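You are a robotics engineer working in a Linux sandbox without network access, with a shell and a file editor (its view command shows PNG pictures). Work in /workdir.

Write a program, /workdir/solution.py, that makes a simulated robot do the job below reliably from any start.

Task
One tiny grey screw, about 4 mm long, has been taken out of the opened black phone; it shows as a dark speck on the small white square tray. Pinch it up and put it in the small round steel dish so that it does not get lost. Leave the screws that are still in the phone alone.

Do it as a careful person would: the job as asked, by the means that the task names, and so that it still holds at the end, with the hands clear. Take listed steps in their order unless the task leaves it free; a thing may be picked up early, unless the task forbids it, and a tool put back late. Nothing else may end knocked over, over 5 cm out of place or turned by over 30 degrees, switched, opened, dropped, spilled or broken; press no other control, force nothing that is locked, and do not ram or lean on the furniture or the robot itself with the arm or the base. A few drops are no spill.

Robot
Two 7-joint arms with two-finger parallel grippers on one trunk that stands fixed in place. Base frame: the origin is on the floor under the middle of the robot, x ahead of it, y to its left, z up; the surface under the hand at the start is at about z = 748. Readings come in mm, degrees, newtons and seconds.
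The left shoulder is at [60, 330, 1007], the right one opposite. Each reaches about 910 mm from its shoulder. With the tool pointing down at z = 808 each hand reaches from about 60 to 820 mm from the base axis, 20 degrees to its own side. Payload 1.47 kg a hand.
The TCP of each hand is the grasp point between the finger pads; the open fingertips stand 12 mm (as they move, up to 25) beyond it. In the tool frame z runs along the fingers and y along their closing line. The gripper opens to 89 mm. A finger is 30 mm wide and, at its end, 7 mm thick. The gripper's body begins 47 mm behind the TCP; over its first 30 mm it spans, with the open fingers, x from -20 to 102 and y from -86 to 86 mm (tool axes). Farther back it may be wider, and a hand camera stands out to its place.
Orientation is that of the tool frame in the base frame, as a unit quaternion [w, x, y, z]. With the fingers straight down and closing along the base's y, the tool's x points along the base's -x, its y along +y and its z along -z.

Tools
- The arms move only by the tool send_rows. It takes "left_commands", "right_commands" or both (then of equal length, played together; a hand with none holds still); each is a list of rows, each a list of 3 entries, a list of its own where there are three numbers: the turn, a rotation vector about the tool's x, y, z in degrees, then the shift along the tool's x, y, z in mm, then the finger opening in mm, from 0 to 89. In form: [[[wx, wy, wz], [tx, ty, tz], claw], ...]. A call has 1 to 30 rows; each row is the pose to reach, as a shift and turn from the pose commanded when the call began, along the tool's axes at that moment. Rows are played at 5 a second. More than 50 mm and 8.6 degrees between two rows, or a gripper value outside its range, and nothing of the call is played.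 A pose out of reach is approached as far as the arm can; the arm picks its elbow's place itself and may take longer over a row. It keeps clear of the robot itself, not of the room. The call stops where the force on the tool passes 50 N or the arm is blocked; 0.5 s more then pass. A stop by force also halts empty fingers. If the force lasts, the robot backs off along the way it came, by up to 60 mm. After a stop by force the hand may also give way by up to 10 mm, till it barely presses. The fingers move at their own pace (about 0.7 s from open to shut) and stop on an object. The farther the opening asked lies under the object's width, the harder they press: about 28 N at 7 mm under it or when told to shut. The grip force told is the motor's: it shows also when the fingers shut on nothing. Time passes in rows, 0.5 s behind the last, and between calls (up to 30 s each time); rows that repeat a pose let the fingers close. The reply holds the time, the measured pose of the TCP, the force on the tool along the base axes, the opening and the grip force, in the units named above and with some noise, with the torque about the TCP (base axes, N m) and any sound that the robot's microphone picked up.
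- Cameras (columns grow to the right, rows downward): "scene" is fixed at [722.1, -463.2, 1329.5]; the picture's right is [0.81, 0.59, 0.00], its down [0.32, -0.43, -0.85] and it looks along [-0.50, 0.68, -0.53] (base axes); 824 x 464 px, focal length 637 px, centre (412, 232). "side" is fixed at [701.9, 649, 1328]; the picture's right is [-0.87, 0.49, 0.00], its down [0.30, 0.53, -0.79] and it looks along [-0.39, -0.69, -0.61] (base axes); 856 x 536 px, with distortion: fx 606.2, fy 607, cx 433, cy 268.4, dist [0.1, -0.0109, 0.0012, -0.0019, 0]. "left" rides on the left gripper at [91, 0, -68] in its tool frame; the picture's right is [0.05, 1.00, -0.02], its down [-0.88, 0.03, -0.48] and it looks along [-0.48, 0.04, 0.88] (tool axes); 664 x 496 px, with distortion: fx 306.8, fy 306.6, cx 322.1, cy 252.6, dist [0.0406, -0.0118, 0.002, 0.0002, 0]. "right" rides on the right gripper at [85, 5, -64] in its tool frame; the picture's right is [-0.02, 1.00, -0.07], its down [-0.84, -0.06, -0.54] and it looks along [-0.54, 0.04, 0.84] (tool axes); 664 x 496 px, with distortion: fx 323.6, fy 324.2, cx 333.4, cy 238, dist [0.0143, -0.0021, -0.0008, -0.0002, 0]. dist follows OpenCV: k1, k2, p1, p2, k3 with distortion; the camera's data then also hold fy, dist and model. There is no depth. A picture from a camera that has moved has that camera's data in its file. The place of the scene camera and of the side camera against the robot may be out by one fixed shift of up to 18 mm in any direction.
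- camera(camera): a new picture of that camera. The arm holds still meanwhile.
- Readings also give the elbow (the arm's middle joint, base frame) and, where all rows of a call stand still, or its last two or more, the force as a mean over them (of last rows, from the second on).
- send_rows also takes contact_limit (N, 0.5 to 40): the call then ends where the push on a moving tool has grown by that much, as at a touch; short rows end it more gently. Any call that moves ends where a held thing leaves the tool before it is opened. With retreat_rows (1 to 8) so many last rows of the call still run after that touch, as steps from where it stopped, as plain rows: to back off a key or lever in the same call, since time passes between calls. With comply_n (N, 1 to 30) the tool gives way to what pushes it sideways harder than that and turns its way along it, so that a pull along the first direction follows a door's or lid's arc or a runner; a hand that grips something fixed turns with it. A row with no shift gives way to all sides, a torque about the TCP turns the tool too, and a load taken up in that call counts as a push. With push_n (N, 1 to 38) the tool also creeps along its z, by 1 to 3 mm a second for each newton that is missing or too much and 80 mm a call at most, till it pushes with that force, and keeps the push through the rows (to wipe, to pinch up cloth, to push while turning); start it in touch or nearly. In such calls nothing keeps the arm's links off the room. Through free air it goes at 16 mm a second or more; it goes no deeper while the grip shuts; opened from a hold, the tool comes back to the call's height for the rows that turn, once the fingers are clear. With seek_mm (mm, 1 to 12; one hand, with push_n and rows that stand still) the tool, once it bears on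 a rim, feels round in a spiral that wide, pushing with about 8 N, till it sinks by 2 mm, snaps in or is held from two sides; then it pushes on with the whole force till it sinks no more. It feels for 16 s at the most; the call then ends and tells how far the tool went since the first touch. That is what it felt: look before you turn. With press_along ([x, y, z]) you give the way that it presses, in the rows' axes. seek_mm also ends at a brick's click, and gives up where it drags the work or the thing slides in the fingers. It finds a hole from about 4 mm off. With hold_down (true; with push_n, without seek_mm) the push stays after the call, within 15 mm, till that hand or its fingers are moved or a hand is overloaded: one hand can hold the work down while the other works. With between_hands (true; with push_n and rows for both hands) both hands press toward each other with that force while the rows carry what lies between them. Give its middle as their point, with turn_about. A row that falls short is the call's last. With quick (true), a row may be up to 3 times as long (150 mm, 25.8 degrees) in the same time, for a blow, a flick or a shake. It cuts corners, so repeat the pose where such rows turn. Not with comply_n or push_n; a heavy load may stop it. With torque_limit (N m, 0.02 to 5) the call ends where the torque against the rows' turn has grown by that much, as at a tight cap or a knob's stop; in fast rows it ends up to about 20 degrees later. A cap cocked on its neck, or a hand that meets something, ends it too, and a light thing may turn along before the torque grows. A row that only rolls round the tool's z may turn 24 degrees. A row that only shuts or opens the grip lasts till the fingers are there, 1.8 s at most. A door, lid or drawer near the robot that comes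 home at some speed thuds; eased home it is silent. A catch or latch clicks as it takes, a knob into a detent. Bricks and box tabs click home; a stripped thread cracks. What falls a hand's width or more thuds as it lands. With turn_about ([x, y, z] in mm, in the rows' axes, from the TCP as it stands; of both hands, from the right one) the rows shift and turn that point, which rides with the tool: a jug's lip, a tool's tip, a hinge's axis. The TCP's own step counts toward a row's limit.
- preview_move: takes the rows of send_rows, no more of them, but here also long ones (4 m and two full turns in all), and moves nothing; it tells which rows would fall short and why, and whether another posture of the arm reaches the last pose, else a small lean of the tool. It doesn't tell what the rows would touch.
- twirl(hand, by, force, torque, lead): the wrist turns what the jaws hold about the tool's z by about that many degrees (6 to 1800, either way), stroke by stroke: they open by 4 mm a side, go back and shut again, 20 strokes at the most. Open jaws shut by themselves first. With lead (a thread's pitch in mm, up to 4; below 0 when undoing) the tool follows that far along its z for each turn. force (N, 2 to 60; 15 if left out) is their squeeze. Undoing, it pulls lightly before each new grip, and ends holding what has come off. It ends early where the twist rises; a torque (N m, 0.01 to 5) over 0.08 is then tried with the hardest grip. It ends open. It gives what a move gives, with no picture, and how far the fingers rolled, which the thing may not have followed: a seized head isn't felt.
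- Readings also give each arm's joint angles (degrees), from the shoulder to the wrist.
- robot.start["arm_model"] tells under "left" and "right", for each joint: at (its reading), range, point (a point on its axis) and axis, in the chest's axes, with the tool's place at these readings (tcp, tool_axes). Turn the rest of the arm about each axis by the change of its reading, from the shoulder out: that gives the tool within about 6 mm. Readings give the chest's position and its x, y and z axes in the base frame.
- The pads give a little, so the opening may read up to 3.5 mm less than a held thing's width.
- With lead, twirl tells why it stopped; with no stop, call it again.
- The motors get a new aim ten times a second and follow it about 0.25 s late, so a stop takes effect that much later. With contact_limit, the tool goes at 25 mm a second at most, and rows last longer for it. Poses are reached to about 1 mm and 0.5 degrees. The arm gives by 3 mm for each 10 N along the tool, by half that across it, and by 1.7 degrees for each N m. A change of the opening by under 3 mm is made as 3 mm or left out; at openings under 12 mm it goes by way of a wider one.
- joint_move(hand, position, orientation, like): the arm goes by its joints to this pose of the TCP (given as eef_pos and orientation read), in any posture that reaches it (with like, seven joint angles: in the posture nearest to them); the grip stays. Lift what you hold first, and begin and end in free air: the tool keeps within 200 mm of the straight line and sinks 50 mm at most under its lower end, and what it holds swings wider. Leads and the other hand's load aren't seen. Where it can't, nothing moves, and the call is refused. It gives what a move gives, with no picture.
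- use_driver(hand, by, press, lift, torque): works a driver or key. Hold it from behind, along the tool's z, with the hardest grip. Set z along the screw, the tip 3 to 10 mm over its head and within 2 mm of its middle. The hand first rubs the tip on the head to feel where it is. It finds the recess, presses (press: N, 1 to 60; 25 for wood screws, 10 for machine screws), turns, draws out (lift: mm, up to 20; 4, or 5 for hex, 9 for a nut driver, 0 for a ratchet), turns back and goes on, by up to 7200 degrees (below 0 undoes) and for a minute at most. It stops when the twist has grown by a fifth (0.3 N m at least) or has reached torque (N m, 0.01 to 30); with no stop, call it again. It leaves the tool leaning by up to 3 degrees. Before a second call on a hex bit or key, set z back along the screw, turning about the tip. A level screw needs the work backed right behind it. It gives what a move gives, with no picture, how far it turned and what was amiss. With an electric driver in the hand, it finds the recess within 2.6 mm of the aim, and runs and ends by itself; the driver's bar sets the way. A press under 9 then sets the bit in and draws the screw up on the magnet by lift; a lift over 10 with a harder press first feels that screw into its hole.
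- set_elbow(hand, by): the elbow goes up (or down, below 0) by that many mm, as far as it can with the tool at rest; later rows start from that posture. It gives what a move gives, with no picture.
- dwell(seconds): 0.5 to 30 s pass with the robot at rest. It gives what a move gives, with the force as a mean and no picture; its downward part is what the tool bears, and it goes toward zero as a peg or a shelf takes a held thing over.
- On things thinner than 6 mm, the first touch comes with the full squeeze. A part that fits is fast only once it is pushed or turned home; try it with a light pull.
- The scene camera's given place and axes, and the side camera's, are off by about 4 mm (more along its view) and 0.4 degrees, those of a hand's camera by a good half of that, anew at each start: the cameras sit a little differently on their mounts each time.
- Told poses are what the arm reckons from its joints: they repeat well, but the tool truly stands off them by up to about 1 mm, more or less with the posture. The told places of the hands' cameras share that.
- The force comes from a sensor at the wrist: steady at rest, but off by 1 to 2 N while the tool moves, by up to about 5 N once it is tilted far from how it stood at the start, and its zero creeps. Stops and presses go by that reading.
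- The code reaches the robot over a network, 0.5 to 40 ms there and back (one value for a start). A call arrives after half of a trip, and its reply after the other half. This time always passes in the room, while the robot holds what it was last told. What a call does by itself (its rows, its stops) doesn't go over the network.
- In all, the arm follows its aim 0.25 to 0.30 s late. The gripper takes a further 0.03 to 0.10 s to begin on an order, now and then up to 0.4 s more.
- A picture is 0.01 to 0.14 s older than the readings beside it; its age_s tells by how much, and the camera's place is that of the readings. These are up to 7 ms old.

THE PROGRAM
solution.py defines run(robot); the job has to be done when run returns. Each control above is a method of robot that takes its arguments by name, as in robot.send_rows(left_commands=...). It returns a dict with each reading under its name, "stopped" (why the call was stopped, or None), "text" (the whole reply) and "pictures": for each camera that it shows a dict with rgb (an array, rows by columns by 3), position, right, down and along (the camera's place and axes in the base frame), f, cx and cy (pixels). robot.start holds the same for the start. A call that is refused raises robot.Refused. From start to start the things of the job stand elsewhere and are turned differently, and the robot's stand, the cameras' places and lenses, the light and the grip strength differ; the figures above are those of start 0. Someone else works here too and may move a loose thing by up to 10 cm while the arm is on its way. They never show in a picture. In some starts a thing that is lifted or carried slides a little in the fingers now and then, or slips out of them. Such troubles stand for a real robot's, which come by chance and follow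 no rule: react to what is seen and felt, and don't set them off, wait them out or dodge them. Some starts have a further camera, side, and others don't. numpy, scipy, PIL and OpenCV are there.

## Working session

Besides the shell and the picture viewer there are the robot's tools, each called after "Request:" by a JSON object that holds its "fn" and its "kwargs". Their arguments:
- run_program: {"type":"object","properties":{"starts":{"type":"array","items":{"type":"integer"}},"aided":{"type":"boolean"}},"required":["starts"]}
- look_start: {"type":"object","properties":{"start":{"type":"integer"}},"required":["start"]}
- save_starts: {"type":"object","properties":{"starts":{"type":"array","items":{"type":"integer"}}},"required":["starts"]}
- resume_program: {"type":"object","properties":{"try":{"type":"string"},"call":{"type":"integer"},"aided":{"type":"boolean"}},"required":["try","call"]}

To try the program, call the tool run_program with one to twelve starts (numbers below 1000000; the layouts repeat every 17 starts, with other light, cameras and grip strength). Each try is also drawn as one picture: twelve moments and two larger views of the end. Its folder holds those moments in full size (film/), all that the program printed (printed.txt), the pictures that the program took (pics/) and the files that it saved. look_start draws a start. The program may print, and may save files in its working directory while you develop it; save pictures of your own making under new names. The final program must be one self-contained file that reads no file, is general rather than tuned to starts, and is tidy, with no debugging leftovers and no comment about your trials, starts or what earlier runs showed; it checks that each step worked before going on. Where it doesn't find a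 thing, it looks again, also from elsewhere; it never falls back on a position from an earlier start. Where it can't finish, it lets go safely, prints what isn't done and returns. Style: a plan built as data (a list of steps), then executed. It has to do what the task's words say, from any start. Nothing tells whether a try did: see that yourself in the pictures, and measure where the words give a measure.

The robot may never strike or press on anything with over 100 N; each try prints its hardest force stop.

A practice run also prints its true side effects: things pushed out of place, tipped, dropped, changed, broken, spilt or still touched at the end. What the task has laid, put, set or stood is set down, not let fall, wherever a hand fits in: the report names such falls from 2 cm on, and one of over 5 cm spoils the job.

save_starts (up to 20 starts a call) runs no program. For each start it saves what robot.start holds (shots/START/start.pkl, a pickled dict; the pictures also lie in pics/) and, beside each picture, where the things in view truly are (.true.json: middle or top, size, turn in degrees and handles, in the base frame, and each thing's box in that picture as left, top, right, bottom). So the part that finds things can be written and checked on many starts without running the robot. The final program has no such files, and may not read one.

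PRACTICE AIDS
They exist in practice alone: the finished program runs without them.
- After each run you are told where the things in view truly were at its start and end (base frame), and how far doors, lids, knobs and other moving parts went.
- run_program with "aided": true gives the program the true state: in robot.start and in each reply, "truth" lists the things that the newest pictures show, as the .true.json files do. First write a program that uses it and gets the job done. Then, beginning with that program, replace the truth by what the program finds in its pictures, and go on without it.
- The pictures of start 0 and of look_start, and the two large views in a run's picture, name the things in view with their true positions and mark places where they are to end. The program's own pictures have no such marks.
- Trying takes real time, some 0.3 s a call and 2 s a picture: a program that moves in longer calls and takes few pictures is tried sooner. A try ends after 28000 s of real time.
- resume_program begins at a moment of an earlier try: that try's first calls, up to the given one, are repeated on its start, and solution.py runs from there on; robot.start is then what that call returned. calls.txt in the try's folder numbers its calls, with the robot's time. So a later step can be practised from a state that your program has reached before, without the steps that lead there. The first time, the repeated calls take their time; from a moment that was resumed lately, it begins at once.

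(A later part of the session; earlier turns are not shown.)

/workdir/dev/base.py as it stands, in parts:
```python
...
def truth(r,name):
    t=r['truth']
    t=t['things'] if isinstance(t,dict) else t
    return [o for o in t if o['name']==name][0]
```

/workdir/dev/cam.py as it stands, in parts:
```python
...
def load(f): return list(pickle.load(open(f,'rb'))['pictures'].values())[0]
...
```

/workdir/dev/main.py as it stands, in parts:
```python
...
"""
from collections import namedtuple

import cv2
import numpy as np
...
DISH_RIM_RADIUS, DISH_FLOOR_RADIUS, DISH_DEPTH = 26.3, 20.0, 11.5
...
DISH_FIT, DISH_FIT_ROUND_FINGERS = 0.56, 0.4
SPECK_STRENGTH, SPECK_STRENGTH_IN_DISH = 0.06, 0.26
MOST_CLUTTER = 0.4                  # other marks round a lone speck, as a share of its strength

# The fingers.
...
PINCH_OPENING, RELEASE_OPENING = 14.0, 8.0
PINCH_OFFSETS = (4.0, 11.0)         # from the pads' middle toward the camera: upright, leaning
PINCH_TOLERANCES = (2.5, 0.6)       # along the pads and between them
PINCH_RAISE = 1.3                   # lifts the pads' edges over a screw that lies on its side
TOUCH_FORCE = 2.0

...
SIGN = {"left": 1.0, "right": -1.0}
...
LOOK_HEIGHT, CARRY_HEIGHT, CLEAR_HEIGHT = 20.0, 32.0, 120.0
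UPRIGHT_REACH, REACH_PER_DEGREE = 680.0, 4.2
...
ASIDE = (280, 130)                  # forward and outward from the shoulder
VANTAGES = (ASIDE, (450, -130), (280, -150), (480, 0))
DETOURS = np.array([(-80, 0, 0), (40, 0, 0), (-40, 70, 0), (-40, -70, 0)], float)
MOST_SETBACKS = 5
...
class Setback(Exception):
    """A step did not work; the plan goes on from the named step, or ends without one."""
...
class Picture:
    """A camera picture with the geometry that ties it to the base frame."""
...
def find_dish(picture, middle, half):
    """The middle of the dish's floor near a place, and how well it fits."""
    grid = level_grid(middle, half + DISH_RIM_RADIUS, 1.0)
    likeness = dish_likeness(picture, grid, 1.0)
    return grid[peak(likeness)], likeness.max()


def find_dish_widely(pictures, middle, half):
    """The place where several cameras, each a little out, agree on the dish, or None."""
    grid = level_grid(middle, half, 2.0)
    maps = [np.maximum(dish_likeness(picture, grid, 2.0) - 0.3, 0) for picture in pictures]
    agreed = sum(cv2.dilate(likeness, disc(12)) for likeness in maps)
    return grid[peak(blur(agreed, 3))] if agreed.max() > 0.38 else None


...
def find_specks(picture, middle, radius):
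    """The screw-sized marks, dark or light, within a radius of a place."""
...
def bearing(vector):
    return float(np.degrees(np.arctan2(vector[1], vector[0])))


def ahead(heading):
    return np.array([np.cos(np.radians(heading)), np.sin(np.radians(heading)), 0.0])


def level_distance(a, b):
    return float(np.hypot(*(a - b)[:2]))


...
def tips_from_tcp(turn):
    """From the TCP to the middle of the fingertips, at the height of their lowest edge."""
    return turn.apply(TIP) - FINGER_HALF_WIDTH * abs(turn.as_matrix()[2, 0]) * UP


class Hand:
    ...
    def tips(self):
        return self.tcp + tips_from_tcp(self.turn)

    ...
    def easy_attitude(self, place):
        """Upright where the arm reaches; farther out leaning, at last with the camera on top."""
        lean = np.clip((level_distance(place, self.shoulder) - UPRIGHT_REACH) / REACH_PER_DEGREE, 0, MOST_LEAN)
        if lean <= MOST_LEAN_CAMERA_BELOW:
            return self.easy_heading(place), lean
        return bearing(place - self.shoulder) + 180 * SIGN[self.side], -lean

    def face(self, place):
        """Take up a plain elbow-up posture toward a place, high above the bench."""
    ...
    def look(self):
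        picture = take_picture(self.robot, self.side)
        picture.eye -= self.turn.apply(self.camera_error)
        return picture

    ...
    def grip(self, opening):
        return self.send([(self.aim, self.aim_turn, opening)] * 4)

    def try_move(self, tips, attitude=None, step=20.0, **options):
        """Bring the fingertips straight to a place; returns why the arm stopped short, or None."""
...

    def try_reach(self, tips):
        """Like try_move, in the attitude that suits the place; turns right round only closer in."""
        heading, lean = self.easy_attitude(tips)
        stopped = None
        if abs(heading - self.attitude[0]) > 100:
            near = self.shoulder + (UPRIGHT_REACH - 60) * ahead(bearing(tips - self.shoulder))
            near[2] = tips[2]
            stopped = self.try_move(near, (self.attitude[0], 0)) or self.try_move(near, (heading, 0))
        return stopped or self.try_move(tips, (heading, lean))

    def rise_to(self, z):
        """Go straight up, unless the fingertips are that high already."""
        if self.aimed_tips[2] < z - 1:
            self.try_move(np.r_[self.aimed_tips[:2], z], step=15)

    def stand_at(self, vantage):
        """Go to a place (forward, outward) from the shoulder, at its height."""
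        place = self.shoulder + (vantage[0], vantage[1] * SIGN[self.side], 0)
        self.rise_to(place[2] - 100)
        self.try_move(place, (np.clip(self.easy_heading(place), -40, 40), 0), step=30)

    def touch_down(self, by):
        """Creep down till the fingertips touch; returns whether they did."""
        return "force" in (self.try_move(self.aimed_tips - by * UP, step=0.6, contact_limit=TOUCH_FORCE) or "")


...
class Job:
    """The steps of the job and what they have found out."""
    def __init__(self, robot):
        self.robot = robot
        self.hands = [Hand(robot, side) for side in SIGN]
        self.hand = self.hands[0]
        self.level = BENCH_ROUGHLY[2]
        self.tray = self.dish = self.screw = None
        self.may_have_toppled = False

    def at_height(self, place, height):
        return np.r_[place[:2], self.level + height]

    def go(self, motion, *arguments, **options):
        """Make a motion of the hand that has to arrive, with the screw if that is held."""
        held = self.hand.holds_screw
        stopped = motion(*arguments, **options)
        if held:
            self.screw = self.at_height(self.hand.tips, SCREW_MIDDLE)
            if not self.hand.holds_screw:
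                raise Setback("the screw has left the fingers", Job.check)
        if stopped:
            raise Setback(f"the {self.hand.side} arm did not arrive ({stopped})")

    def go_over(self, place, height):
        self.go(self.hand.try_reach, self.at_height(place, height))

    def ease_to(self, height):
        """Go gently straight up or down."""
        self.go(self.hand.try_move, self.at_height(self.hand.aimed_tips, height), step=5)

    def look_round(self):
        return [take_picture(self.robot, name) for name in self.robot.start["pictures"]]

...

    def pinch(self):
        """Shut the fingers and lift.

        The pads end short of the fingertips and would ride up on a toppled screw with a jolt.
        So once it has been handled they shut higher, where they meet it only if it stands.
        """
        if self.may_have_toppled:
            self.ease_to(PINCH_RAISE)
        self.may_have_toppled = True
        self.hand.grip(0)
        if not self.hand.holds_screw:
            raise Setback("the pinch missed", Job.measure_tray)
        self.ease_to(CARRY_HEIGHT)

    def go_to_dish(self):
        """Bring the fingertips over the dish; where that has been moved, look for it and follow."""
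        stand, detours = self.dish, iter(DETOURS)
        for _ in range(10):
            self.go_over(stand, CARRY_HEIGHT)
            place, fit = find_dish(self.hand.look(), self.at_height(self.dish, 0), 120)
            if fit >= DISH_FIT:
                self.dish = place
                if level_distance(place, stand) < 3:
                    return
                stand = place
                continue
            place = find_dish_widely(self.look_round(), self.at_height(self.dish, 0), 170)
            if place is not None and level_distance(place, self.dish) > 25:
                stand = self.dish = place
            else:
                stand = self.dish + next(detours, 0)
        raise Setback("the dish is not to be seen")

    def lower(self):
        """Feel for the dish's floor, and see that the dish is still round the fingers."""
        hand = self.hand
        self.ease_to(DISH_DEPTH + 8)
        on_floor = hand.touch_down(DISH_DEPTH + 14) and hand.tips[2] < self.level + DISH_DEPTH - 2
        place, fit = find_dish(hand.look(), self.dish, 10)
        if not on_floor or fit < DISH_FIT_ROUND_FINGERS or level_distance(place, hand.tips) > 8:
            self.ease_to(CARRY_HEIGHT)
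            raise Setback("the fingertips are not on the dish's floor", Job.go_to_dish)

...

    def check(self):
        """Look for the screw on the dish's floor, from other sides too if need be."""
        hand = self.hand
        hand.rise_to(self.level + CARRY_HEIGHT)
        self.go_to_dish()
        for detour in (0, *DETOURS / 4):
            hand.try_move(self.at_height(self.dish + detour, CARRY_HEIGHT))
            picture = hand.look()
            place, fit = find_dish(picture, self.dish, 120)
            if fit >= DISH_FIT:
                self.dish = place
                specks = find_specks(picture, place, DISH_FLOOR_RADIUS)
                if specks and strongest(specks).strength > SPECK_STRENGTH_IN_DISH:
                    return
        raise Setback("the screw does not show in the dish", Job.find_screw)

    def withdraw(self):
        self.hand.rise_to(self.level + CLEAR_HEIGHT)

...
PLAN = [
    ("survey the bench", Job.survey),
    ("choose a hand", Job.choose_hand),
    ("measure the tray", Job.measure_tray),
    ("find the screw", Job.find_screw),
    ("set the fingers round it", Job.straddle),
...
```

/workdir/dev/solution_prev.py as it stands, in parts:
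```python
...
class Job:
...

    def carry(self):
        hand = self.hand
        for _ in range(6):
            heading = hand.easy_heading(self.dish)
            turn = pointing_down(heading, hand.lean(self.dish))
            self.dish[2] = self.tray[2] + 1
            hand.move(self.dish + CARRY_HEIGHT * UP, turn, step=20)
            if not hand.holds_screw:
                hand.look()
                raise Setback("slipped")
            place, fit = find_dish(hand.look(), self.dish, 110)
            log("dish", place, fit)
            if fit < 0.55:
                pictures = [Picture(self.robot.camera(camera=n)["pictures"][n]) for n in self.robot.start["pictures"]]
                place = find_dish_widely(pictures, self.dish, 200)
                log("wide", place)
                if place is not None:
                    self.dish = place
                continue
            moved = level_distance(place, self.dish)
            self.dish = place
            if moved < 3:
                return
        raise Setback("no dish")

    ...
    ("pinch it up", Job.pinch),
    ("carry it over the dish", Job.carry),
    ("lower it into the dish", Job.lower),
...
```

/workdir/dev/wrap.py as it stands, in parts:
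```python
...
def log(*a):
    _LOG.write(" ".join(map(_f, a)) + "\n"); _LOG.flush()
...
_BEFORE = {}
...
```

```bash
cd /workdir && for n in 105 6 2; do echo "== $n"; grep -v -E "^  (ROW|CAM)|_widely|STEP (survey|choose|measure|find|let|withdraw)" runs/020_start$n/log.txt | cut -c1-135; grep "screw=" runs/020_start$n/log.txt | tail -1; done
```

```text
== 105
crossing [465.9, -120.0, 757.5] 0.25
camera_error [0.0, 0.4, -1.6]
find_specks 26 0.30 0.06 [466.7, -121.0, 757.9]
find_specks 3 0.28 0.45 [464.7, -120.9, 760.1]
STEP straddle right tips [470.3, -120.7, 758.1] att [2.0, 0.0] level 758.08 rel [5.6, -0.0, -2.0]
INJECT pinch
PRINT pinch it up: the pinch missed
crossing [463.3, -120.9, 758.1] 0.38
camera_error [0.0, -0.2, -0.3]
find_specks 26 0.31 0.08 [463.8, -121.4, 759.7]
find_specks 3 0.17 0.70 [463.4, -121.5, 760.0]
STEP straddle right tips [467.7, -121.6, 758.0] att [2.1, 0.0] level 757.97 rel [4.3, 0.3, -2.0]
PRINT pinch it up: the pinch missed
crossing [463.3, -122.6, 758.2] 0.25
camera_error [0.0, -0.1, 0.4]
find_specks 26 0.37 0.04 [463.7, -123.0, 760.6]
find_specks 3 0.37 0.30 [463.6, -123.0, 760.2]
STEP straddle right tips [467.4, -122.6, 758.2] att [1.9, 0.0] level 758.20 rel [3.8, -0.2, -2.0]
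PRINT pinch it up: the pinch missed
crossing [463.7, -122.4, 758.0] 0.24
camera_error [0.0, -0.1, -0.4]
find_specks 26 0.39 0.06 [463.6, -123.5, 759.6]
find_specks 3 0.38 0.30 [462.9, -124.0, 760.0]
STEP straddle right tips [467.9, -123.6, 758.0] att [1.9, 0.0] level 758.00 rel [5.0, -0.2, -2.0]
PRINT pinch it up: the pinch missed
crossing [462.8, -122.2, 757.9] 0.45
camera_error [0.0, 0.2, 0.4]
find_specks 26 0.36 0.06 [462.8, -124.8, 760.3]
find_specks 3 0.41 0.28 [462.9, -125.0, 759.9]
find_specks 3 0.36 0.31 [463.5, -124.8, 759.8]
STEP straddle right tips [467.1, -125.1, 757.8] att [1.8, 0.0] level 757.77 rel [3.7, 0.3, -2.0]
PRINT pinch it up: the pinch missed
crossing [463.2, -122.4, 758.0] 0.29
camera_error [0.0, -0.1, -0.1]
find_specks 26
find_specks 26
find_specks 26 0.18 0.82 [500.5, -80.7, 760.0]
find_specks 26
find_specks 26
find_specks 26 0.24 0.62 [425.5, -163.9, 760.0] 0.07 0.91 [447.8, -155.7, 760.0]
find_specks 26
PRINT find the screw: the screw is not to be seen
PRINT Not done: find the screw, set the fingers round it, pinch it up, carry it over the dish, lower it into the dish, let go, see that
  CAM 45 right screw=[474, -22, 758]t79 dish=[787, 92, 765] tray=[464, -123, 758]
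== 6
crossing [456.3, -250.0, 758.6] 0.47
camera_error [0.0, 3.2, 0.5]
find_specks 26 0.28 0.32 [453.7, -252.5, 761.1]
find_specks 3
find_specks 3
STEP straddle left tips [466.8, -260.0, 754.0] att [-30.6, 7.7] level 754.01 rel [9.3, -0.2, -3.3]
STEP pinch left tips [467.2, -260.1, 785.9] att [-30.6, 7.7] level 754.01 rel [4.0, 0.0, 29.6]
INJECT go_to_dish
find_dish 120 [653.7, 103.7, 754.0] 0.77
find_dish 120 [653.4, 103.4, 754.0] 0.71
STEP go_to_dish left tips [653.4, 103.8, 786.3] att [4.1, 0.0] level 754.01 rel [0.1, 0.2, 30.3]
find_dish 10 [653.1, 103.1, 754.0] 0.55
STEP lower left tips [653.9, 103.6, 758.6] att [4.1, 0.0] level 754.01 rel [-0.1, -0.3, 2.6]
find_dish 120 [654.1, 103.1, 754.0] 0.70
STEP go_to_dish left tips [653.5, 103.2, 785.9] att [4.1, 0.0] level 754.01 rel [-0.3, -0.2, 29.9]
find_dish 120 [653.8, 102.8, 754.0] 0.70
find_specks 20.00 0.62 0.04 [648.7, 103.0, 754.0] 0.28 1.86 [666.5, 94.2, 754.0] 0.16 3.02 [665.8, 115.5, 754.0]
STEP check left tips [653.5, 103.2, 785.9] att [4.1, 0.0] level 754.01 rel [-0.3, -0.2, 29.9]
PRINT Done: the screw is in the dish.
  CAM 16 left screw=[644, 103, 760] dish=[653, 104, 760]
== 2
INJECT measure_tray
crossing [414.6, 116.5, 758.6] 0.40
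camera_error [0.0, -0.3, 0.4]
INJECT find_screw
find_specks 26 0.15 1.23 [455.2, 78.8, 761.0]
find_specks 26
find_specks 26
find_specks 26 0.19 0.12 [415.7, 117.1, 761.0]
find_specks 26
find_specks 26
find_specks 26
find_specks 3 0.29 0.12 [415.5, 117.2, 761.0]
find_specks 3 0.13 0.55 [415.4, 117.1, 758.2]
find_specks 3 0.12 0.73 [414.4, 117.3, 758.2]
STEP straddle left tips [420.3, 117.0, 756.2] att [-5.7, 0.0] level 756.21 rel [5.9, -0.2, -2.0]
STEP pinch left tips [419.9, 116.6, 787.6] att [-5.7, 0.0] level 756.21 rel [0.1, 0.1, 29.4]
find_dish 120 [533.7, 30.7, 756.2] 0.70
find_dish 120 [533.4, 30.4, 756.2] 0.70
STEP go_to_dish left tips [532.9, 30.2, 788.7] att [-7.3, 0.0] level 756.21 rel [0.1, -0.0, 30.5]
INJECT lower
find_dish 10 [533.1, 28.1, 756.2] 0.37
PRINT lower it into the dish: the fingertips are not on the dish's floor
find_dish 120 [534.1, 30.1, 756.2] 0.72
find_dish 120 [533.8, 30.8, 756.2] 0.72
STEP go_to_dish left tips [534.1, 30.3, 788.4] att [-7.3, 0.0] level 756.21 rel [0.0, 0.1, 30.2]
find_dish 10 [533.5, 31.5, 756.2] 0.58
STEP lower left tips [533.6, 29.7, 760.6] att [-7.3, 0.0] level 756.21 rel [-0.2, 0.1, 2.4]
find_dish 120 [533.5, 29.5, 756.2] 0.73
STEP go_to_dish left tips [534.0, 31.0, 788.2] att [-7.3, 0.0] level 756.21 rel [0.1, -1.3, 30.0]
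find_dish 120 [533.2, 30.2, 756.2] 0.73
find_specks 20.00 0.44 0.07 [535.8, 28.8, 756.2] 0.13 2.72 [550.4, 39.5, 756.2] 0.07 5.25 [548.1, 18.3, 756.2]
STEP check left tips [534.2, 30.0, 788.0] att [-7.3, 0.0] level 756.21 rel [0.4, -0.3, 29.8]
PRINT Done: the screw is in the dish.
  CAM 26 left screw=[531, 29, 762] dish=[534, 30, 763] tray=[417, 117, 756]
```

```bash
cd /workdir && grep -A5 "STEP straddle" runs/020_start105/log.txt | cut -c1-110; grep -o "screw=[^d]*" runs/020_start105/log.txt | uniq -c
```

```text
STEP straddle right tips [470.3, -120.7, 758.1] att [2.0, 0.0] level 758.08 rel [5.6, -0.0, -2.0]
INJECT pinch
  ROW r 27.30 [470.3, -120.7, 783.9] F 0.00 w 13.60 j7 -154.30 
  ROW r 28.80 [471.0, -120.4, 785.4] F 2.20 w 0.00 j7 -154.40 
PRINT pinch it up: the pinch missed
  ROW r 29.70 [470.6, -120.5, 818.3] F -0.30 w 0.00 j7 -154.60  row 3 (right hand): the held thing left the to
--
STEP straddle right tips [467.7, -121.6, 758.0] att [2.1, 0.0] level 757.97 rel [4.3, 0.3, -2.0]
  ROW r 51.70 [467.9, -121.6, 783.9] F 0.10 w 14.00 j7 -153.90 
  ROW r 53.20 [467.9, -121.7, 783.8] F -0.10 w 0.00 j7 -153.90 
PRINT pinch it up: the pinch missed
  ROW r 54.10 [467.5, -121.4, 815.0] F -0.50 w 0.00 j7 -154.20  row 3 (right hand): the held thing left the to
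STEP withdraw right tips [467.5, -121.3, 790.0] att [2.1, 0.0] level 757.97 rel [4.1, -0.2, 30.0]
--
STEP straddle right tips [467.4, -122.6, 758.2] att [1.9, 0.0] level 758.20 rel [3.8, -0.2, -2.0]
  ROW r 76.50 [467.6, -122.6, 784.0] F -0.10 w 14.00 j7 -153.70 
  ROW r 78.50 [467.6, -122.6, 784.2] F 0.60 w 0.00 j7 -153.60 
PRINT pinch it up: the pinch missed
  ROW r 79.40 [467.0, -122.4, 814.2] F -0.20 w 0.00 j7 -154.00  row 3 (right hand): the held thing left the to
STEP withdraw right tips [467.0, -122.4, 789.2] att [1.9, 0.0] level 758.20 rel [3.4, -0.4, 29.0]
--
STEP straddle right tips [467.9, -123.6, 758.0] att [1.9, 0.0] level 758.00 rel [5.0, -0.2, -2.0]
  ROW r 101.60 [467.8, -123.8, 783.9] F -0.30 w 14.00 j7 -152.30 
  ROW r 103.10 [467.8, -123.8, 783.9] F -0.10 w 0.00 j7 -152.30 
PRINT pinch it up: the pinch missed
  ROW r 104.10 [467.3, -123.9, 813.8] F -0.40 w 0.00 j7 -153.00  row 3 (right hand): the held thing left the t
STEP withdraw right tips [467.3, -123.9, 788.8] att [1.9, 0.0] level 758.00 rel [4.5, 0.1, 28.8]
--
STEP straddle right tips [467.1, -125.1, 757.8] att [1.8, 0.0] level 757.77 rel [3.7, 0.3, -2.0]
  ROW r 131.00 [467.2, -125.1, 784.0] F 0.00 w 14.00 j7 -150.60 
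  ROW r 132.50 [467.2, -125.1, 784.0] F -0.20 w 0.00 j7 -150.60 
PRINT pinch it up: the pinch missed
  ROW r 135.10 [466.5, -124.5, 902.9] F -0.10 w 0.00 j7 -154.00 
STEP withdraw right tips [466.6, -124.7, 877.9] att [1.8, 0.0] level 757.77 rel [3.3, 0.9, 118.1]
      3 screw=[465, -121, 759] 
      2 screw=[464, -121, 760] 
      1 screw=[464, -121, 759] 
      2 screw=[464, -123, 759]t80 
      1 screw=[464, -123, 759]t79 
      2 screw=[464, -124, 759]t80 
      1 screw=[464, -124, 759]t79 
      4 screw=[464, -125, 759]t79 
      8 screw=[474, -22, 758]t79 
```

```bash
cd /workdir && cat > dev/off4.py <<'E'
import sys,glob,pickle,re,numpy as np,cv2
from multiprocessing import Pool
sys.path.insert(0,'dev')
from main import *
def job(f):
    s=pickle.load(open(f,'rb')); 
    if 'state' not in s: return []
    side=list(s['pictures'])[0]
    if side not in SIGN: return []
    T={t['name']:t for t in s['truth']}
    if 'screw dish' not in T: return []
    st=s['state']; turn=Rotation.from_quat(np.roll(st[side+'_orientation'],-1)); tips=np.array(st[side+'_eef_pos'])+tips_from_tcp(turn)
    d=np.array(T['screw dish']['centre']); d[2]-=6.5
    if level_distance(d,tips)>25 or not 25<tips[2]-d[2]<40: return []
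    p=Picture(s['pictures'][side]); place,fit=find_dish(p,d,15)
    full=st[side+'_gripper_width']>5
    sp=sorted(find_specks(p,place,DISH_FLOOR_RADIUS),key=lambda s:s.clutter)
    return [(full,i,k.strength,k.clutter,level_distance(k.place,place)) for i,k in enumerate(sp)] or [(full,0,0,9,0)]
if __name__=='__main__':
    cv2.setNumThreads(1)
    fs=sorted(glob.glob('runs/01[48]_*/snap*.pkl')+glob.glob('runs/02*/snap*.pkl'))
    A=np.array(sum(Pool(8).map(job,fs),[]),float)
    np.set_printoptions(precision=2,suppress=True,linewidth=150)
    t=(A[:,0]==1)&(A[:,1]==0)
    for nm,m in(('true',t),('false',~t)):
        print(nm,m.sum())
        for k in(2,3,4): print('  ',np.percentile(A[m,k],[0,5,25,50,75,95,100]))
E
python dev/off4.py
```

```text
true 26
   [0.35 0.37 0.42 0.51 0.63 0.77 0.95]
   [0.02 0.03 0.05 0.07 0.08 0.14 0.3 ]
   [1.1  1.25 2.14 2.71 3.63 5.99 8.72]
false 155
   [0.   0.   0.12 0.17 0.35 0.76 0.96]
   [0.38 0.54 1.19 2.35 3.87 9.   9.  ]
   [ 0.    0.   15.13 17.39 18.76 19.91 20.26]
```

```bash
cd /workdir && python - <<'E'
s=open('dev/main.py').read()
def between(a,b,new):
    global s
    i=s.index(a); j=s.index(b,i) if b else len(s)
    s=s[:i]+new+s[j:]
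def rep(a,b):
    global s
    assert s.count(a)==1,a
    s=s.replace(a,b)
rep("PINCH_RAISE = 1.3                   # lifts the pads' edges over a screw that lies on its side\n","")
rep("(4.0, 11.0)","(4.0, 12.0)")
rep("PINCH_TOLERANCES = (2.5, 0.6)","PINCH_TOLERANCES = (2.0, 0.6)")
rep('''SPECK_STRENGTH, SPECK_STRENGTH_IN_DISH = 0.06, 0.26
MOST_CLUTTER = 0.4                  # other marks round a lone speck, as a share of its strength
''','''SPECK_STRENGTH, SPECK_STRENGTH_IN_DISH = 0.06, 0.2
MOST_CLUTTER, MOST_CLUTTER_IN_DISH = 0.4, 1.0   # marks round a speck, as a share of its strength
''')
rep("self.may_have_toppled = False","self.misses = 0")
rep('''"the screw has left the fingers", Job.check)''','''"the screw has slipped from the pads", Job.go_to_dish)''')
between('    def pinch(self):','    def go_to_dish','''    def pinch(self):
        """Shut the fingers and lift. Tried only twice: the pads jolt over a toppled screw."""
        hand = self.hand
        hand.grip(0)
        if not hand.holds_screw:
            self.misses += 1
            hand.rise_to(self.level + 6)
            hand.grip(PINCH_OPENING)
            raise Setback("the pinch missed", Job.measure_tray if self.misses < 2 else None)
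        self.ease_to(CARRY_HEIGHT)

''')
between('    def check(self):','    def withdraw','''    def check(self):
        """Look past the fingers for the screw on the dish's floor, from other sides if need be."""
        hand = self.hand
        heading = hand.attitude[0]
        for sideways in (0, 30, -30):
            stand = self.dish + 25 * ahead(heading) + sideways * ahead(heading + 90)
            hand.try_move(self.at_height(stand, CARRY_HEIGHT))
            picture = hand.look()
            place, fit = find_dish(picture, self.dish, 120)
            if fit >= DISH_FIT:
                self.dish = place
                if any(speck.strength > SPECK_STRENGTH_IN_DISH and speck.clutter < MOST_CLUTTER_IN_DISH
                       for speck in find_specks(picture, place, DISH_FLOOR_RADIUS)):
                    return
        raise Setback("the screw does not show in the dish", Job.find_screw)

''')
open('dev/main.py','w').write(s)
E
cat > dev/expE.py <<'E'

# fault injection, chosen by the layout
def _once(name, f):
    def g(j): _BEFORE.pop(name); log("INJECT", name); f(j)
    _BEFORE[name] = g
def _force(side):
    def choose(j):
        j.hand, idle = sorted(j.hands, key=lambda h: h.side != side); idle.stand_at(ASIDE); j.hand.face(j.tray)
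    PLAN[1] = ("choose", choose)
def _fail(j): raise Setback("made-up trouble")
def _lose(j):
    h = j.hand; j.go_over(j.tray + (60, -50, 0), 32); j.ease_to(8); h.touch_down(14); h.grip(14); j.ease_to(32); h.grip(0)
    j.screw = j.screw + (-25, 20, 0)
    raise Setback("made-up slip", Job.go_to_dish)
_run0 = _run
def _run(robot):
    x, y = robot.truth["battery tray"]["centre"][:2]
    if abs(x - 465) < 2 and abs(y + 121) < 2: _force("right")
    if abs(x - 458) < 2: _once("lower", _fail)
    if abs(x - 417) < 2: _once("go_to_dish", _lose)
    _run0(robot)
E
cat dev/main.py dev/wrap.py dev/expE.py > solution.py; python -c "import solution"
```

```text
(no output)
```

Request:
{"fn": "run_program", "kwargs": {"starts": [105,6,2], "aided": true}}

```text
start 105: the program ran to its end; ended at 90 s after 61 calls; force stops 0; side effects: none; picture: runs/021_start105/film.png
truly, at the start (base frame, mm): screw dish middle [787.0, 92.0, 765.0], turned -55.0 degrees; battery tray middle [465.0, -121.0, 758.0], turned 97.0 degrees; bottle cap middle [568.0, 477.0, 893.0], turned 64.0 degrees; distilled water bottle middle [568.0, 477.0, 827.0], turned 64.0 degrees; blue cross screwdriver middle [752.0, 291.0, 764.0], turned -134.0 degrees; orange screwdriver middle [769.0, 235.0, 764.0], turned -165.0 degrees; blue star screwdriver middle [787.0, 276.0, 764.0], turned -160.0 degrees
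truly, at the end (base frame, mm): screw dish middle [787.0, 92.0, 765.0], turned -55.0 degrees; black screwdriver middle [883.0, 102.0, 765.0], turned -72.0 degrees; swivel cap middle [861.0, 171.0, 765.0], turned to 0.0 degrees (shut 0.0, open 360.0); back cover middle [809.0, -59.0, 762.0], turned -134.0 degrees; long brush middle [834.0, 196.0, 763.0], turned 4.0 degrees; orange screwdriver middle [769.0, 235.0, 764.0], turned -165.0 degrees; blue star screwdriver middle [787.0, 276.0, 764.0], turned -160.0 degrees; tweezer leg middle [952.0, 150.0, 763.0], turned to -0.0 degrees (shut 0.0, open 4.0); speaker cover middle [940.0, -35.0, 764.0], turned -40.0 degrees; tweezers middle [960.0, 148.0, 759.0], turned 4.0 degrees; bottle cap middle [568.0, 477.0, 893.0], turned 64.0 degrees; swabs drawer middle [349.0, 680.0, 879.0], slid to -0.0 (shut 0.0, open 90.0); blue cross screwdriver middle [752.0, 291.0, 764.0], turned -134.0 degrees; phone battery middle [974.0, 6.0, 764.0], turned -40.0 degrees; wrist strap middle [800.0, -158.0, 764.0], its own corners [[865.0, -178.0, 760.0], [868.0, -156.0, 760.0], [868.0, -157.0, 759.0], [865.0, -178.0, 759.0]], 61% lying open; open phone middle [982.0, 15.0, 761.0], turned -40.0 degrees
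truly, parts that move: swabs drawer slides from 0 (shut) to 90 (open) mm: -0 at the start, -0 to -0 on the way, -0 at the end; cameras drawer slides from 0 (shut) to 90 (open) mm: 0 at the start, 0 to 0 on the way, 0 at the end; batteries drawer slides from 0 (shut) to 90 (open) mm: 0 at the start, 0 to 0 on the way, 0 at the end; boards drawer slides from 0 (shut) to 90 (open) mm: 0 at the start, 0 to 0 on the way, 0 at the end; keys drawer slides from 0 (shut) to 90 (open) mm: 0 at the start, 0 to 0 on the way, 0 at the end; speakers drawer slides from 0 (shut) to 90 (open) mm: -0 at the start, -0 to -0 on the way, -0 at the end; bath lid turns from 0 (shut) to 100 (open) degrees: -0 at the start, -0 to -0 on the way, -0 at the end; key tag turns from -85 (shut) to 85 (open) degrees: -0.3 at the start, -0.3 to -0.3 on the way, -0.3 at the end
Done: the screw is in the dish.

start 6: the program ran to its end; ended at 65 s after 37 calls; force stops 0; side effects: none; picture: runs/021_start6/film.png
truly, at the start (base frame, mm): screw dish middle [653.0, 105.0, 760.0], turned 83.0 degrees; phone middle [693.0, -262.0, 793.0], turned 97.0 degrees; phone middle [696.0, -272.0, 794.0], turned 97.0 degrees; battery tray middle [458.0, -254.0, 754.0], turned 92.0 degrees; phone middle [702.0, -280.0, 794.0], turned 97.0 degrees; phone middle [705.0, -289.0, 794.0], turned 97.0 degrees; phone frame middle [711.0, -297.0, 794.0], turned 97.0 degrees; phone middle [720.0, -306.0, 790.0], turned 97.0 degrees; phone middle [729.0, -321.0, 795.0], turned 97.0 degrees; phone middle [731.0, -311.0, 789.0], turned 97.0 degrees; phone screen middle [733.0, -325.0, 792.0], turned 96.0 degrees; phone middle [733.0, -333.0, 793.0], turned 97.0 degrees; wrist strap middle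 [671.0, -156.0, 762.0], its own corners [[744.0, -166.0, 761.0], [743.0, -146.0, 761.0], [743.0, -146.0, 759.0], [744.0, -166.0, 759.0]], 54% lying open; glitter phone middle [760.0, -385.0, 837.0], turned 118.0 degrees; phone middle [745.0, -351.0, 794.0], turned 97.0 degrees; phone middle [752.0, -336.0, 794.0], turned 97.0 degrees
truly, at the end (base frame, mm): screw dish middle [653.0, 105.0, 760.0], turned 83.0 degrees; battery tray middle [459.0, -254.0, 754.0], turned 92.0 degrees; phone middle [693.0, -262.0, 793.0], turned 97.0 degrees; phone middle [696.0, -272.0, 794.0], turned 97.0 degrees; bottle cap middle [554.0, 532.0, 889.0], turned 92.0 degrees; phone middle [702.0, -280.0, 794.0], turned 97.0 degrees; wrist strap middle [671.0, -156.0, 762.0], its own corners [[744.0, -166.0, 761.0], [743.0, -146.0, 761.0], [743.0, -146.0, 759.0], [744.0, -166.0, 759.0]], 54% lying open; phone middle [705.0, -289.0, 794.0], turned 97.0 degrees; phone frame middle [711.0, -297.0, 794.0], turned 97.0 degrees; wrist strap middle [681.0, -134.0, 760.0], its own corners [[745.0, -159.0, 756.0], [749.0, -138.0, 756.0], [749.0, -138.0, 755.0], [745.0, -159.0, 755.0]], 61% lying open; key tag middle [691.0, -162.0, 755.0], turned to -0.3 degrees (shut -85.0, open 85.0); phone middle [720.0, -306.0, 790.0], turned 97.0 degrees; phone middle [729.0, -321.0, 795.0], turned 97.0 degrees; phone middle [731.0, -311.0, 789.0], turned 97.0 degrees; phone screen middle [733.0, -325.0, 792.0], turned 96.0 degrees; phone middle [733.0, -333.0, 793.0], turned 97.0 degrees
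truly, parts that move: key tag turns from -85 (shut) to 85 (open) degrees: -0.3 at the start, -0.3 to -0.3 on the way, -0.3 at the end; swivel cap turns from 0 (shut) to 360 (open) degrees: 0 at the start, 0 to 0 on the way, 0 at the end; swivel cap turns from 0 (shut) to 360 (open) degrees: 0 at the start, 0 to 0 on the way, 0 at the end; tweezer leg turns from 0 (shut) to 4 (open) degrees: -0 at the start, -0 to -0 on the way, -0 at the end
lower it into the dish: made-up trouble
Not done: lower it into the dish, let go, see that it is in the dish

start 2: the program ran to its end; ended at 114 s after 83 calls; force stops 0; side effects: none; picture: runs/021_start2/film.png
truly, at the start (base frame, mm): screw dish middle [534.0, 31.0, 763.0], turned 71.0 degrees; battery tray middle [417.0, 117.0, 756.0], turned 88.0 degrees; bottle cap middle [574.0, 472.0, 891.0], turned 83.0 degrees; wrist strap middle [622.0, -185.0, 764.0], its own corners [[694.0, -200.0, 763.0], [695.0, -180.0, 763.0], [695.0, -180.0, 762.0], [694.0, -200.0, 762.0]], 54% lying open; wrist strap middle [634.0, -164.0, 763.0], its own corners [[696.0, -193.0, 759.0], [702.0, -173.0, 759.0], [702.0, -173.0, 757.0], [696.0, -193.0, 757.0]], 61% lying open; key tag middle [642.0, -193.0, 758.0], turned to -0.3 degrees (shut -85.0, open 85.0); back cover middle [659.0, -67.0, 760.0], turned -143.0 degrees; phone middle [545.0, -373.0, 795.0], turned 152.0 degrees; distilled water bottle middle [574.0, 472.0, 825.0], turned 83.0 degrees; phone middle [555.0, -378.0, 796.0], turned 152.0 degrees; phone middle [565.0, -377.0, 796.0], turned 152.0 degrees; phone middle [574.0, -381.0, 796.0], turned 152.0 degrees; phone frame middle [584.0, -381.0, 796.0], turned 152.0 degrees; key ring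 middle [706.0, -190.0, 758.0], turned 84.0 degrees; phone middle [596.0, -380.0, 792.0], turned 152.0 degrees; phone middle [606.0, -375.0, 791.0], turned 152.0 degrees
truly, at the end (base frame, mm): loose screw middle [530.0, 30.0, 762.0], turned 90.0 degrees; screw dish middle [534.0, 31.0, 763.0], turned 71.0 degrees; swivel cap middle [678.0, 129.0, 763.0], turned to 0.0 degrees (shut 0.0, open 360.0); black screwdriver middle [715.0, 67.0, 763.0], turned -60.0 degrees; back cover middle [659.0, -67.0, 760.0], turned -143.0 degrees; battery tray middle [417.0, 117.0, 756.0], turned 88.0 degrees; long brush middle [697.0, 176.0, 762.0], turned 7.0 degrees; orange screwdriver middle [662.0, 243.0, 762.0], turned 157.0 degrees; wrist strap middle [634.0, -164.0, 763.0], its own corners [[696.0, -193.0, 759.0], [702.0, -173.0, 759.0], [702.0, -173.0, 757.0], [696.0, -193.0, 757.0]], 61% lying open; wrist strap middle [622.0, -185.0, 764.0], its own corners [[694.0, -200.0, 763.0], [695.0, -180.0, 763.0], [695.0, -180.0, 762.0], [694.0, -200.0, 762.0]], 54% lying open; blue star screwdriver middle [696.0, 257.0, 762.0], turned 178.0 degrees; key tag middle [642.0, -193.0, 758.0], turned to -0.3 degrees (shut -85.0, open 85.0); swivel cap middle [757.0, 255.0, 762.0], turned to 0.0 degrees (shut 0.0, open 360.0); blue cross screwdriver middle [672.0, 309.0, 762.0], turned 180.0 degrees; phone battery middle [836.0, -27.0, 762.0], turned -16.0 degrees; key ring middle [706.0, -190.0, 758.0], turned 84.0 degrees
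truly, parts that move: key tag turns from -85 (shut) to 85 (open) degrees: -0.3 at the start, -0.3 to -0.3 on the way, -0.3 at the end; swivel cap turns from 0 (shut) to 360 (open) degrees: 0 at the start, 0 to 0 on the way, 0 at the end; tweezer leg turns from 0 (shut) to 4 (open) degrees: -0 at the start, -0 to -0 on the way, -0 at the end; swivel cap turns from 0 (shut) to 360 (open) degrees: 0 at the start, 0 to 0 on the way, 0 at the end; swivel cap turns from 0 (shut) to 360 (open) degrees: -0 at the start, -0 to -0 on the way, -0 at the end; swivel cap turns from 0 (shut) to 360 (open) degrees: 0 at the start, 0 to 0 on the way, 0 at the end; power key slides from 0 (shut) to 1 (open) mm: -0 at the start, -0 to -0 on the way, -0 at the end; chain link turns from -85 (shut) to 85 (open) degrees: 0.1 at the start, 0.1 to 0.1 on the way, 0.1 at the end
carry it over the dish: made-up slip
see that it is in the dish: the screw does not show in the dish
Done: the screw is in the dish.
```

```bash
cd /workdir && for n in 105 6 2; do echo "== $n"; grep -v -E "^  (ROW|CAM)|_widely|crossing|camera_err|STEP (survey|choose|measure|find|let|withdraw|check|pinch)" runs/021_start$n/log.txt | cut -c1-135; grep "screw=" runs/021_start$n/log.txt | tail -1; done
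```

```text
== 105
find_specks 26 0.32 0.06 [466.7, -120.7, 757.1]
find_specks 3 0.25 0.56 [464.6, -120.6, 759.8]
STEP straddle right tips [470.5, -120.1, 757.8] att [2.0, 0.0] level 757.84 rel [6.0, -0.3, -2.0]
find_dish 120 [787.7, 93.7, 757.8] 0.54
find_dish 120 [846.7, 149.7, 757.8] 0.33
find_dish 120 [786.7, 93.7, 757.8] 0.43
find_dish 120 [787.7, 90.7, 757.8] 0.82
find_dish 120 [787.4, 92.4, 757.8] 0.57
STEP go_to_dish right tips [788.6, 89.7, 791.2] att [-150.0, -38.2] level 757.84 rel [-19.6, 0.1, 24.5]
find_dish 10 [788.1, 92.1, 757.8] 0.61
STEP lower right tips [788.4, 90.4, 761.6] att [-150.0, -38.2] level 757.84 rel [-1.1, 0.1, 1.3]
find_dish 120 [788.1, 92.1, 757.8] 0.73
find_specks 20.00 0.25 0.19 [780.1, 84.8, 757.8] 0.11 2.59 [768.3, 93.5, 757.8] 0.07 3.71 [768.8, 87.5, 757.8]
PRINT Done: the screw is in the dish.
  CAM 29 right screw=[779, 85, 763]t79 dish=[787, 92, 765]
== 6
find_specks 26 0.29 0.08 [461.4, -254.7, 753.2]
find_specks 3 0.24 0.36 [459.2, -253.9, 756.2]
find_specks 3 0.26 0.35 [459.2, -253.9, 756.2]
STEP straddle right tips [463.2, -255.0, 754.2] att [-14.6, 0.0] level 754.17 rel [4.1, 0.2, -2.0]
find_dish 120 [654.7, 105.7, 754.2] 0.81
find_dish 120 [654.4, 106.4, 754.2] 0.77
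STEP go_to_dish right tips [655.2, 105.8, 786.8] att [11.2, 13.7] level 754.17 rel [7.4, 0.1, 29.7]
INJECT lower
PRINT lower it into the dish: made-up trouble
PRINT Not done: lower it into the dish, let go, see that it is in the dish
  CAM 11 right screw=[459, -254, 755] dish=[653, 105, 760] tray=[459, -254, 754]
== 2
find_specks 26 0.36 0.09 [415.8, 117.0, 761.1]
find_specks 3 0.12 0.61 [415.5, 117.0, 758.1]
STEP straddle left tips [419.7, 116.7, 756.1] att [-5.7, 0.0] level 756.14 rel [4.2, -0.2, -2.0]
INJECT go_to_dish
PRINT carry it over the dish: made-up slip
find_dish 120 [533.7, 30.7, 756.1] 0.71
find_dish 120 [533.4, 30.4, 756.1] 0.74
STEP go_to_dish left tips [533.6, 31.1, 787.9] att [-7.3, 0.0] level 756.14 rel [88.1, 43.4, 29.8]
find_dish 10 [534.1, 31.1, 756.1] 0.58
STEP lower left tips [533.5, 30.6, 759.6] att [-7.3, 0.0] level 756.14 rel [87.5, 44.8, 1.6]
find_dish 120 [535.1, 31.1, 756.1] 0.80
find_specks 20.00 0.07 3.04 [531.1, 28.9, 756.1]
find_dish 120 [534.8, 30.8, 756.1] 0.89
find_specks 20.00
find_dish 120 [533.5, 30.5, 756.1] 0.80
find_specks 20.00
PRINT see that it is in the dish: the screw does not show in the dish
find_specks 26 0.20 0.78 [457.7, 78.3, 758.1] 0.06 2.53 [461.2, 89.2, 758.1]
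find_specks 26 0.42 0.12 [475.6, 66.8, 758.1] 0.23 0.35 [515.7, 88.2, 758.1]
find_specks 26
find_specks 26
find_specks 26
find_specks 26
find_specks 26 0.34 0.16 [475.8, 66.5, 758.1]
find_specks 3 0.55 0.10 [475.5, 66.3, 758.1]
find_specks 3 0.37 0.41 [475.9, 66.3, 757.3]
STEP straddle left tips [478.8, 65.4, 755.3] att [-7.2, 0.0] level 755.30 rel [3.0, 0.5, -2.0]
find_dish 120 [534.2, 30.2, 755.3] 0.71
STEP go_to_dish left tips [533.4, 30.7, 787.5] att [-7.3, 0.0] level 755.30 rel [0.0, 0.0, 30.2]
find_dish 10 [533.9, 30.9, 755.3] 0.58
STEP lower left tips [533.9, 30.8, 760.3] att [-7.3, 0.0] level 755.30 rel [0.0, -0.4, 3.0]
find_dish 120 [534.9, 29.9, 755.3] 0.80
find_specks 20.00 0.10 2.27 [533.0, 27.7, 755.3]
find_dish 120 [534.6, 30.6, 755.3] 0.89
find_specks 20.00 0.31 0.02 [533.9, 27.2, 755.3]
PRINT Done: the screw is in the dish.
  CAM 29 left screw=[530, 30, 762] dish=[534, 31, 763] tray=[417, 117, 756]
```

```bash
cd /workdir && grep -B1 -E "^find_dish " runs/021_start105/log.txt runs/021_start2/log.txt | grep CAM | awk '{print $3}' | tr '\n' ' '; python - <<'E'
import pickle,cv2,numpy as np
out=[]
for d,ns in [('021_start105',(11,27,28,29)),('021_start2',(26,27,28,29))]:
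    row=[]
    for n in ns:
        s=pickle.load(open(f'/workdir/runs/{d}/snap{n:03d}.pkl','rb')); im=list(s['pictures'].values())[0]['rgb']
        row.append(cv2.resize(im[160:360,230:430],(340,340),interpolation=cv2.INTER_CUBIC))
    out.append(np.hstack(row))
cv2.imwrite('/workdir/dev/m.png',np.vstack(out)[...,::-1])
E
```

```text
11 16 21 26 27 28 29 11 12 13 14 15 16 26 27 28 29 
```

View /workdir/dev/m.png

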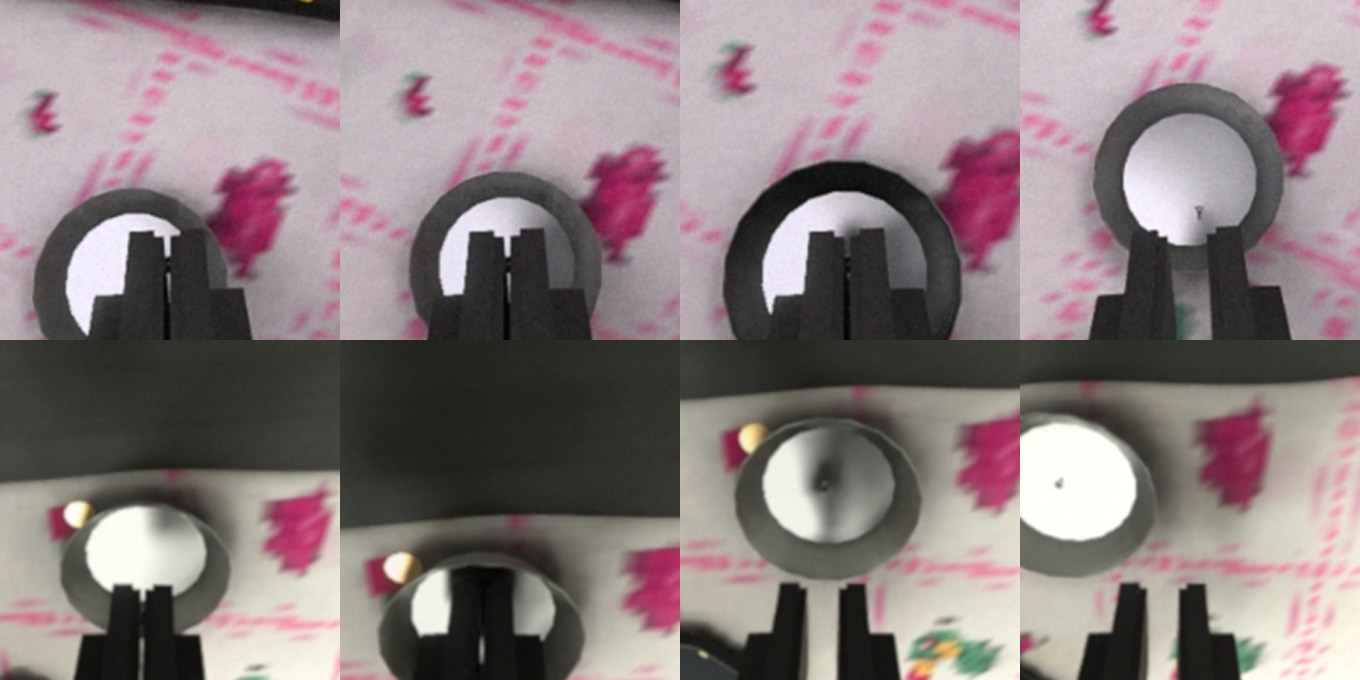

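```bash
cd /workdir && python - <<'E'
s=open('dev/main.py').read()
def between(a,b,new):
    global s
    i=s.index(a); j=s.index(b,i) if b else len(s)
    s=s[:i]+new+s[j:]
def rep(a,b):
    global s
    assert s.count(a)==1,a
    s=s.replace(a,b)
rep("DETOURS = np.array([(-80, 0, 0), (40, 0, 0), (-40, 70, 0), (-40, -70, 0)], float)",
    "DISH_VIEWS = ((0, 40), (0, -45), (0, 0), (-40, 70), (-40, -70))     # offsets as in try_reach")
rep("from collections import namedtuple\n","from collections import namedtuple\nfrom itertools import cycle\n")
between('    def try_reach','    def rise_to','''    def try_reach(self, place, offset=(0, 0)):
        """Like try_move, in the attitude that suits the place; turns right round only closer in.

        The offset runs away from the shoulder, and across that to the arm's own side.
        """
        heading, lean = self.easy_attitude(place)
        toward = bearing(place - self.shoulder)
        tips = place + offset[0] * ahead(toward) + offset[1] * ahead(toward + 90 * SIGN[self.side])
        stopped = None
        if abs(heading - self.attitude[0]) > 100:
            near = np.r_[self.shoulder[:2], place[2]] + (UPRIGHT_REACH - 60) * ahead(toward)
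            stopped = self.try_move(near, (self.attitude[0], 0)) or self.try_move(near, (heading, 0))
        return stopped or self.try_move(tips, (heading, lean))

''')
rep('''    def go_over(self, place, height):
        self.go(self.hand.try_reach, self.at_height(place, height))''','''    def go_over(self, place, height, offset=(0, 0)):
        self.go(self.hand.try_reach, self.at_height(place, height), offset)''')
between('    def go_to_dish','    def lower','''    def carry(self):
        """Look from beside the dish till it shows where it did before; follow it if it was moved."""
        views = cycle(DISH_VIEWS)
        view = next(views)
        for _ in range(10):
            expected = self.at_height(self.dish, 0)
            self.go_over(expected, CARRY_HEIGHT, view)
            place, fit = find_dish(self.hand.look(), expected, 120)
            if fit >= DISH_FIT:
                self.dish = place
                if level_distance(place, expected) < 3:
                    self.go_over(place, CARRY_HEIGHT)
                    return
                continue
            place = find_dish_widely(self.look_round(), expected, 170)
            if place is not None and level_distance(place, expected) > 25:
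                self.dish = place
            else:
                view = next(views)
        raise Setback("the dish is not to be seen")

''')
s=s.replace("Job.go_to_dish","Job.carry")
between('    def check(self):','    def withdraw','''    def check(self):
        """Look for the screw on the dish's floor, from other sides too if need be."""
        for view in DISH_VIEWS:
            self.go_over(self.dish, CARRY_HEIGHT, view)
            picture = self.hand.look()
            place, fit = find_dish(picture, self.dish, 120)
            if fit < DISH_FIT:
                continue
            self.dish = place
            for speck in find_specks(picture, place, DISH_FLOOR_RADIUS):
                if speck.strength > SPECK_STRENGTH_IN_DISH and speck.clutter < MOST_CLUTTER_IN_DISH:
                    return
        raise Setback("the screw does not show in the dish", Job.find_screw)

''')
open('dev/main.py','w').write(s)
E
cat > dev/tab.py <<'E'
import sys,glob,re,numpy as np
def vecs(l): return [np.array(eval(v)) for v in re.findall(r'\[[^]]*\]',l)]
for d in sorted(glob.glob(f'runs/{sys.argv[1]}_start*'),key=lambda d:int(d.split('start')[1])):
    L=open(d+'/log.txt').read().split('\n'); g=lambda k:[l for l in L if l.startswith(k)]
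    o=[d.split('start')[1]]
    try:
        lv=lambda k:float(g(k)[0].split('level')[1].split()[0])
        o+=['dz %.1f'%(lv('STEP measure')-lv('STEP straddle')),'sp',*g('find_specks 26')[0].split()[2:4],'n',len(g('find_specks 3')),vecs(g('STEP straddle')[0])[-1][:2]]
        o+=['dish',*[l.split()[-1] for l in g('find_dish ')],'lean',vecs(g('STEP lower')[-1])[1][1],'low %.1f'%(vecs(g('STEP lower')[-1])[0][2]-lv('STEP lower'))]
        o+=['in',*['/'.join(l.split()[2:4]) for l in g('find_specks 20')]]
        t=[l for l in L if 'dish=' in l]
        if t:
            td=np.array(eval(re.findall(r'dish=(\[[^]]*\])',t[-1])[0])); o+=['derr',np.round(vecs(g('STEP lower')[-1])[0]-td,1)[:2]]
    except Exception as e: o+=['..']
    print(*o,*[l[6:] for l in g('PRINT') if 'Done:' not in l])
E
cat dev/main.py dev/wrap.py > solution.py; python -c "import solution"
```

```text
(no output)
```

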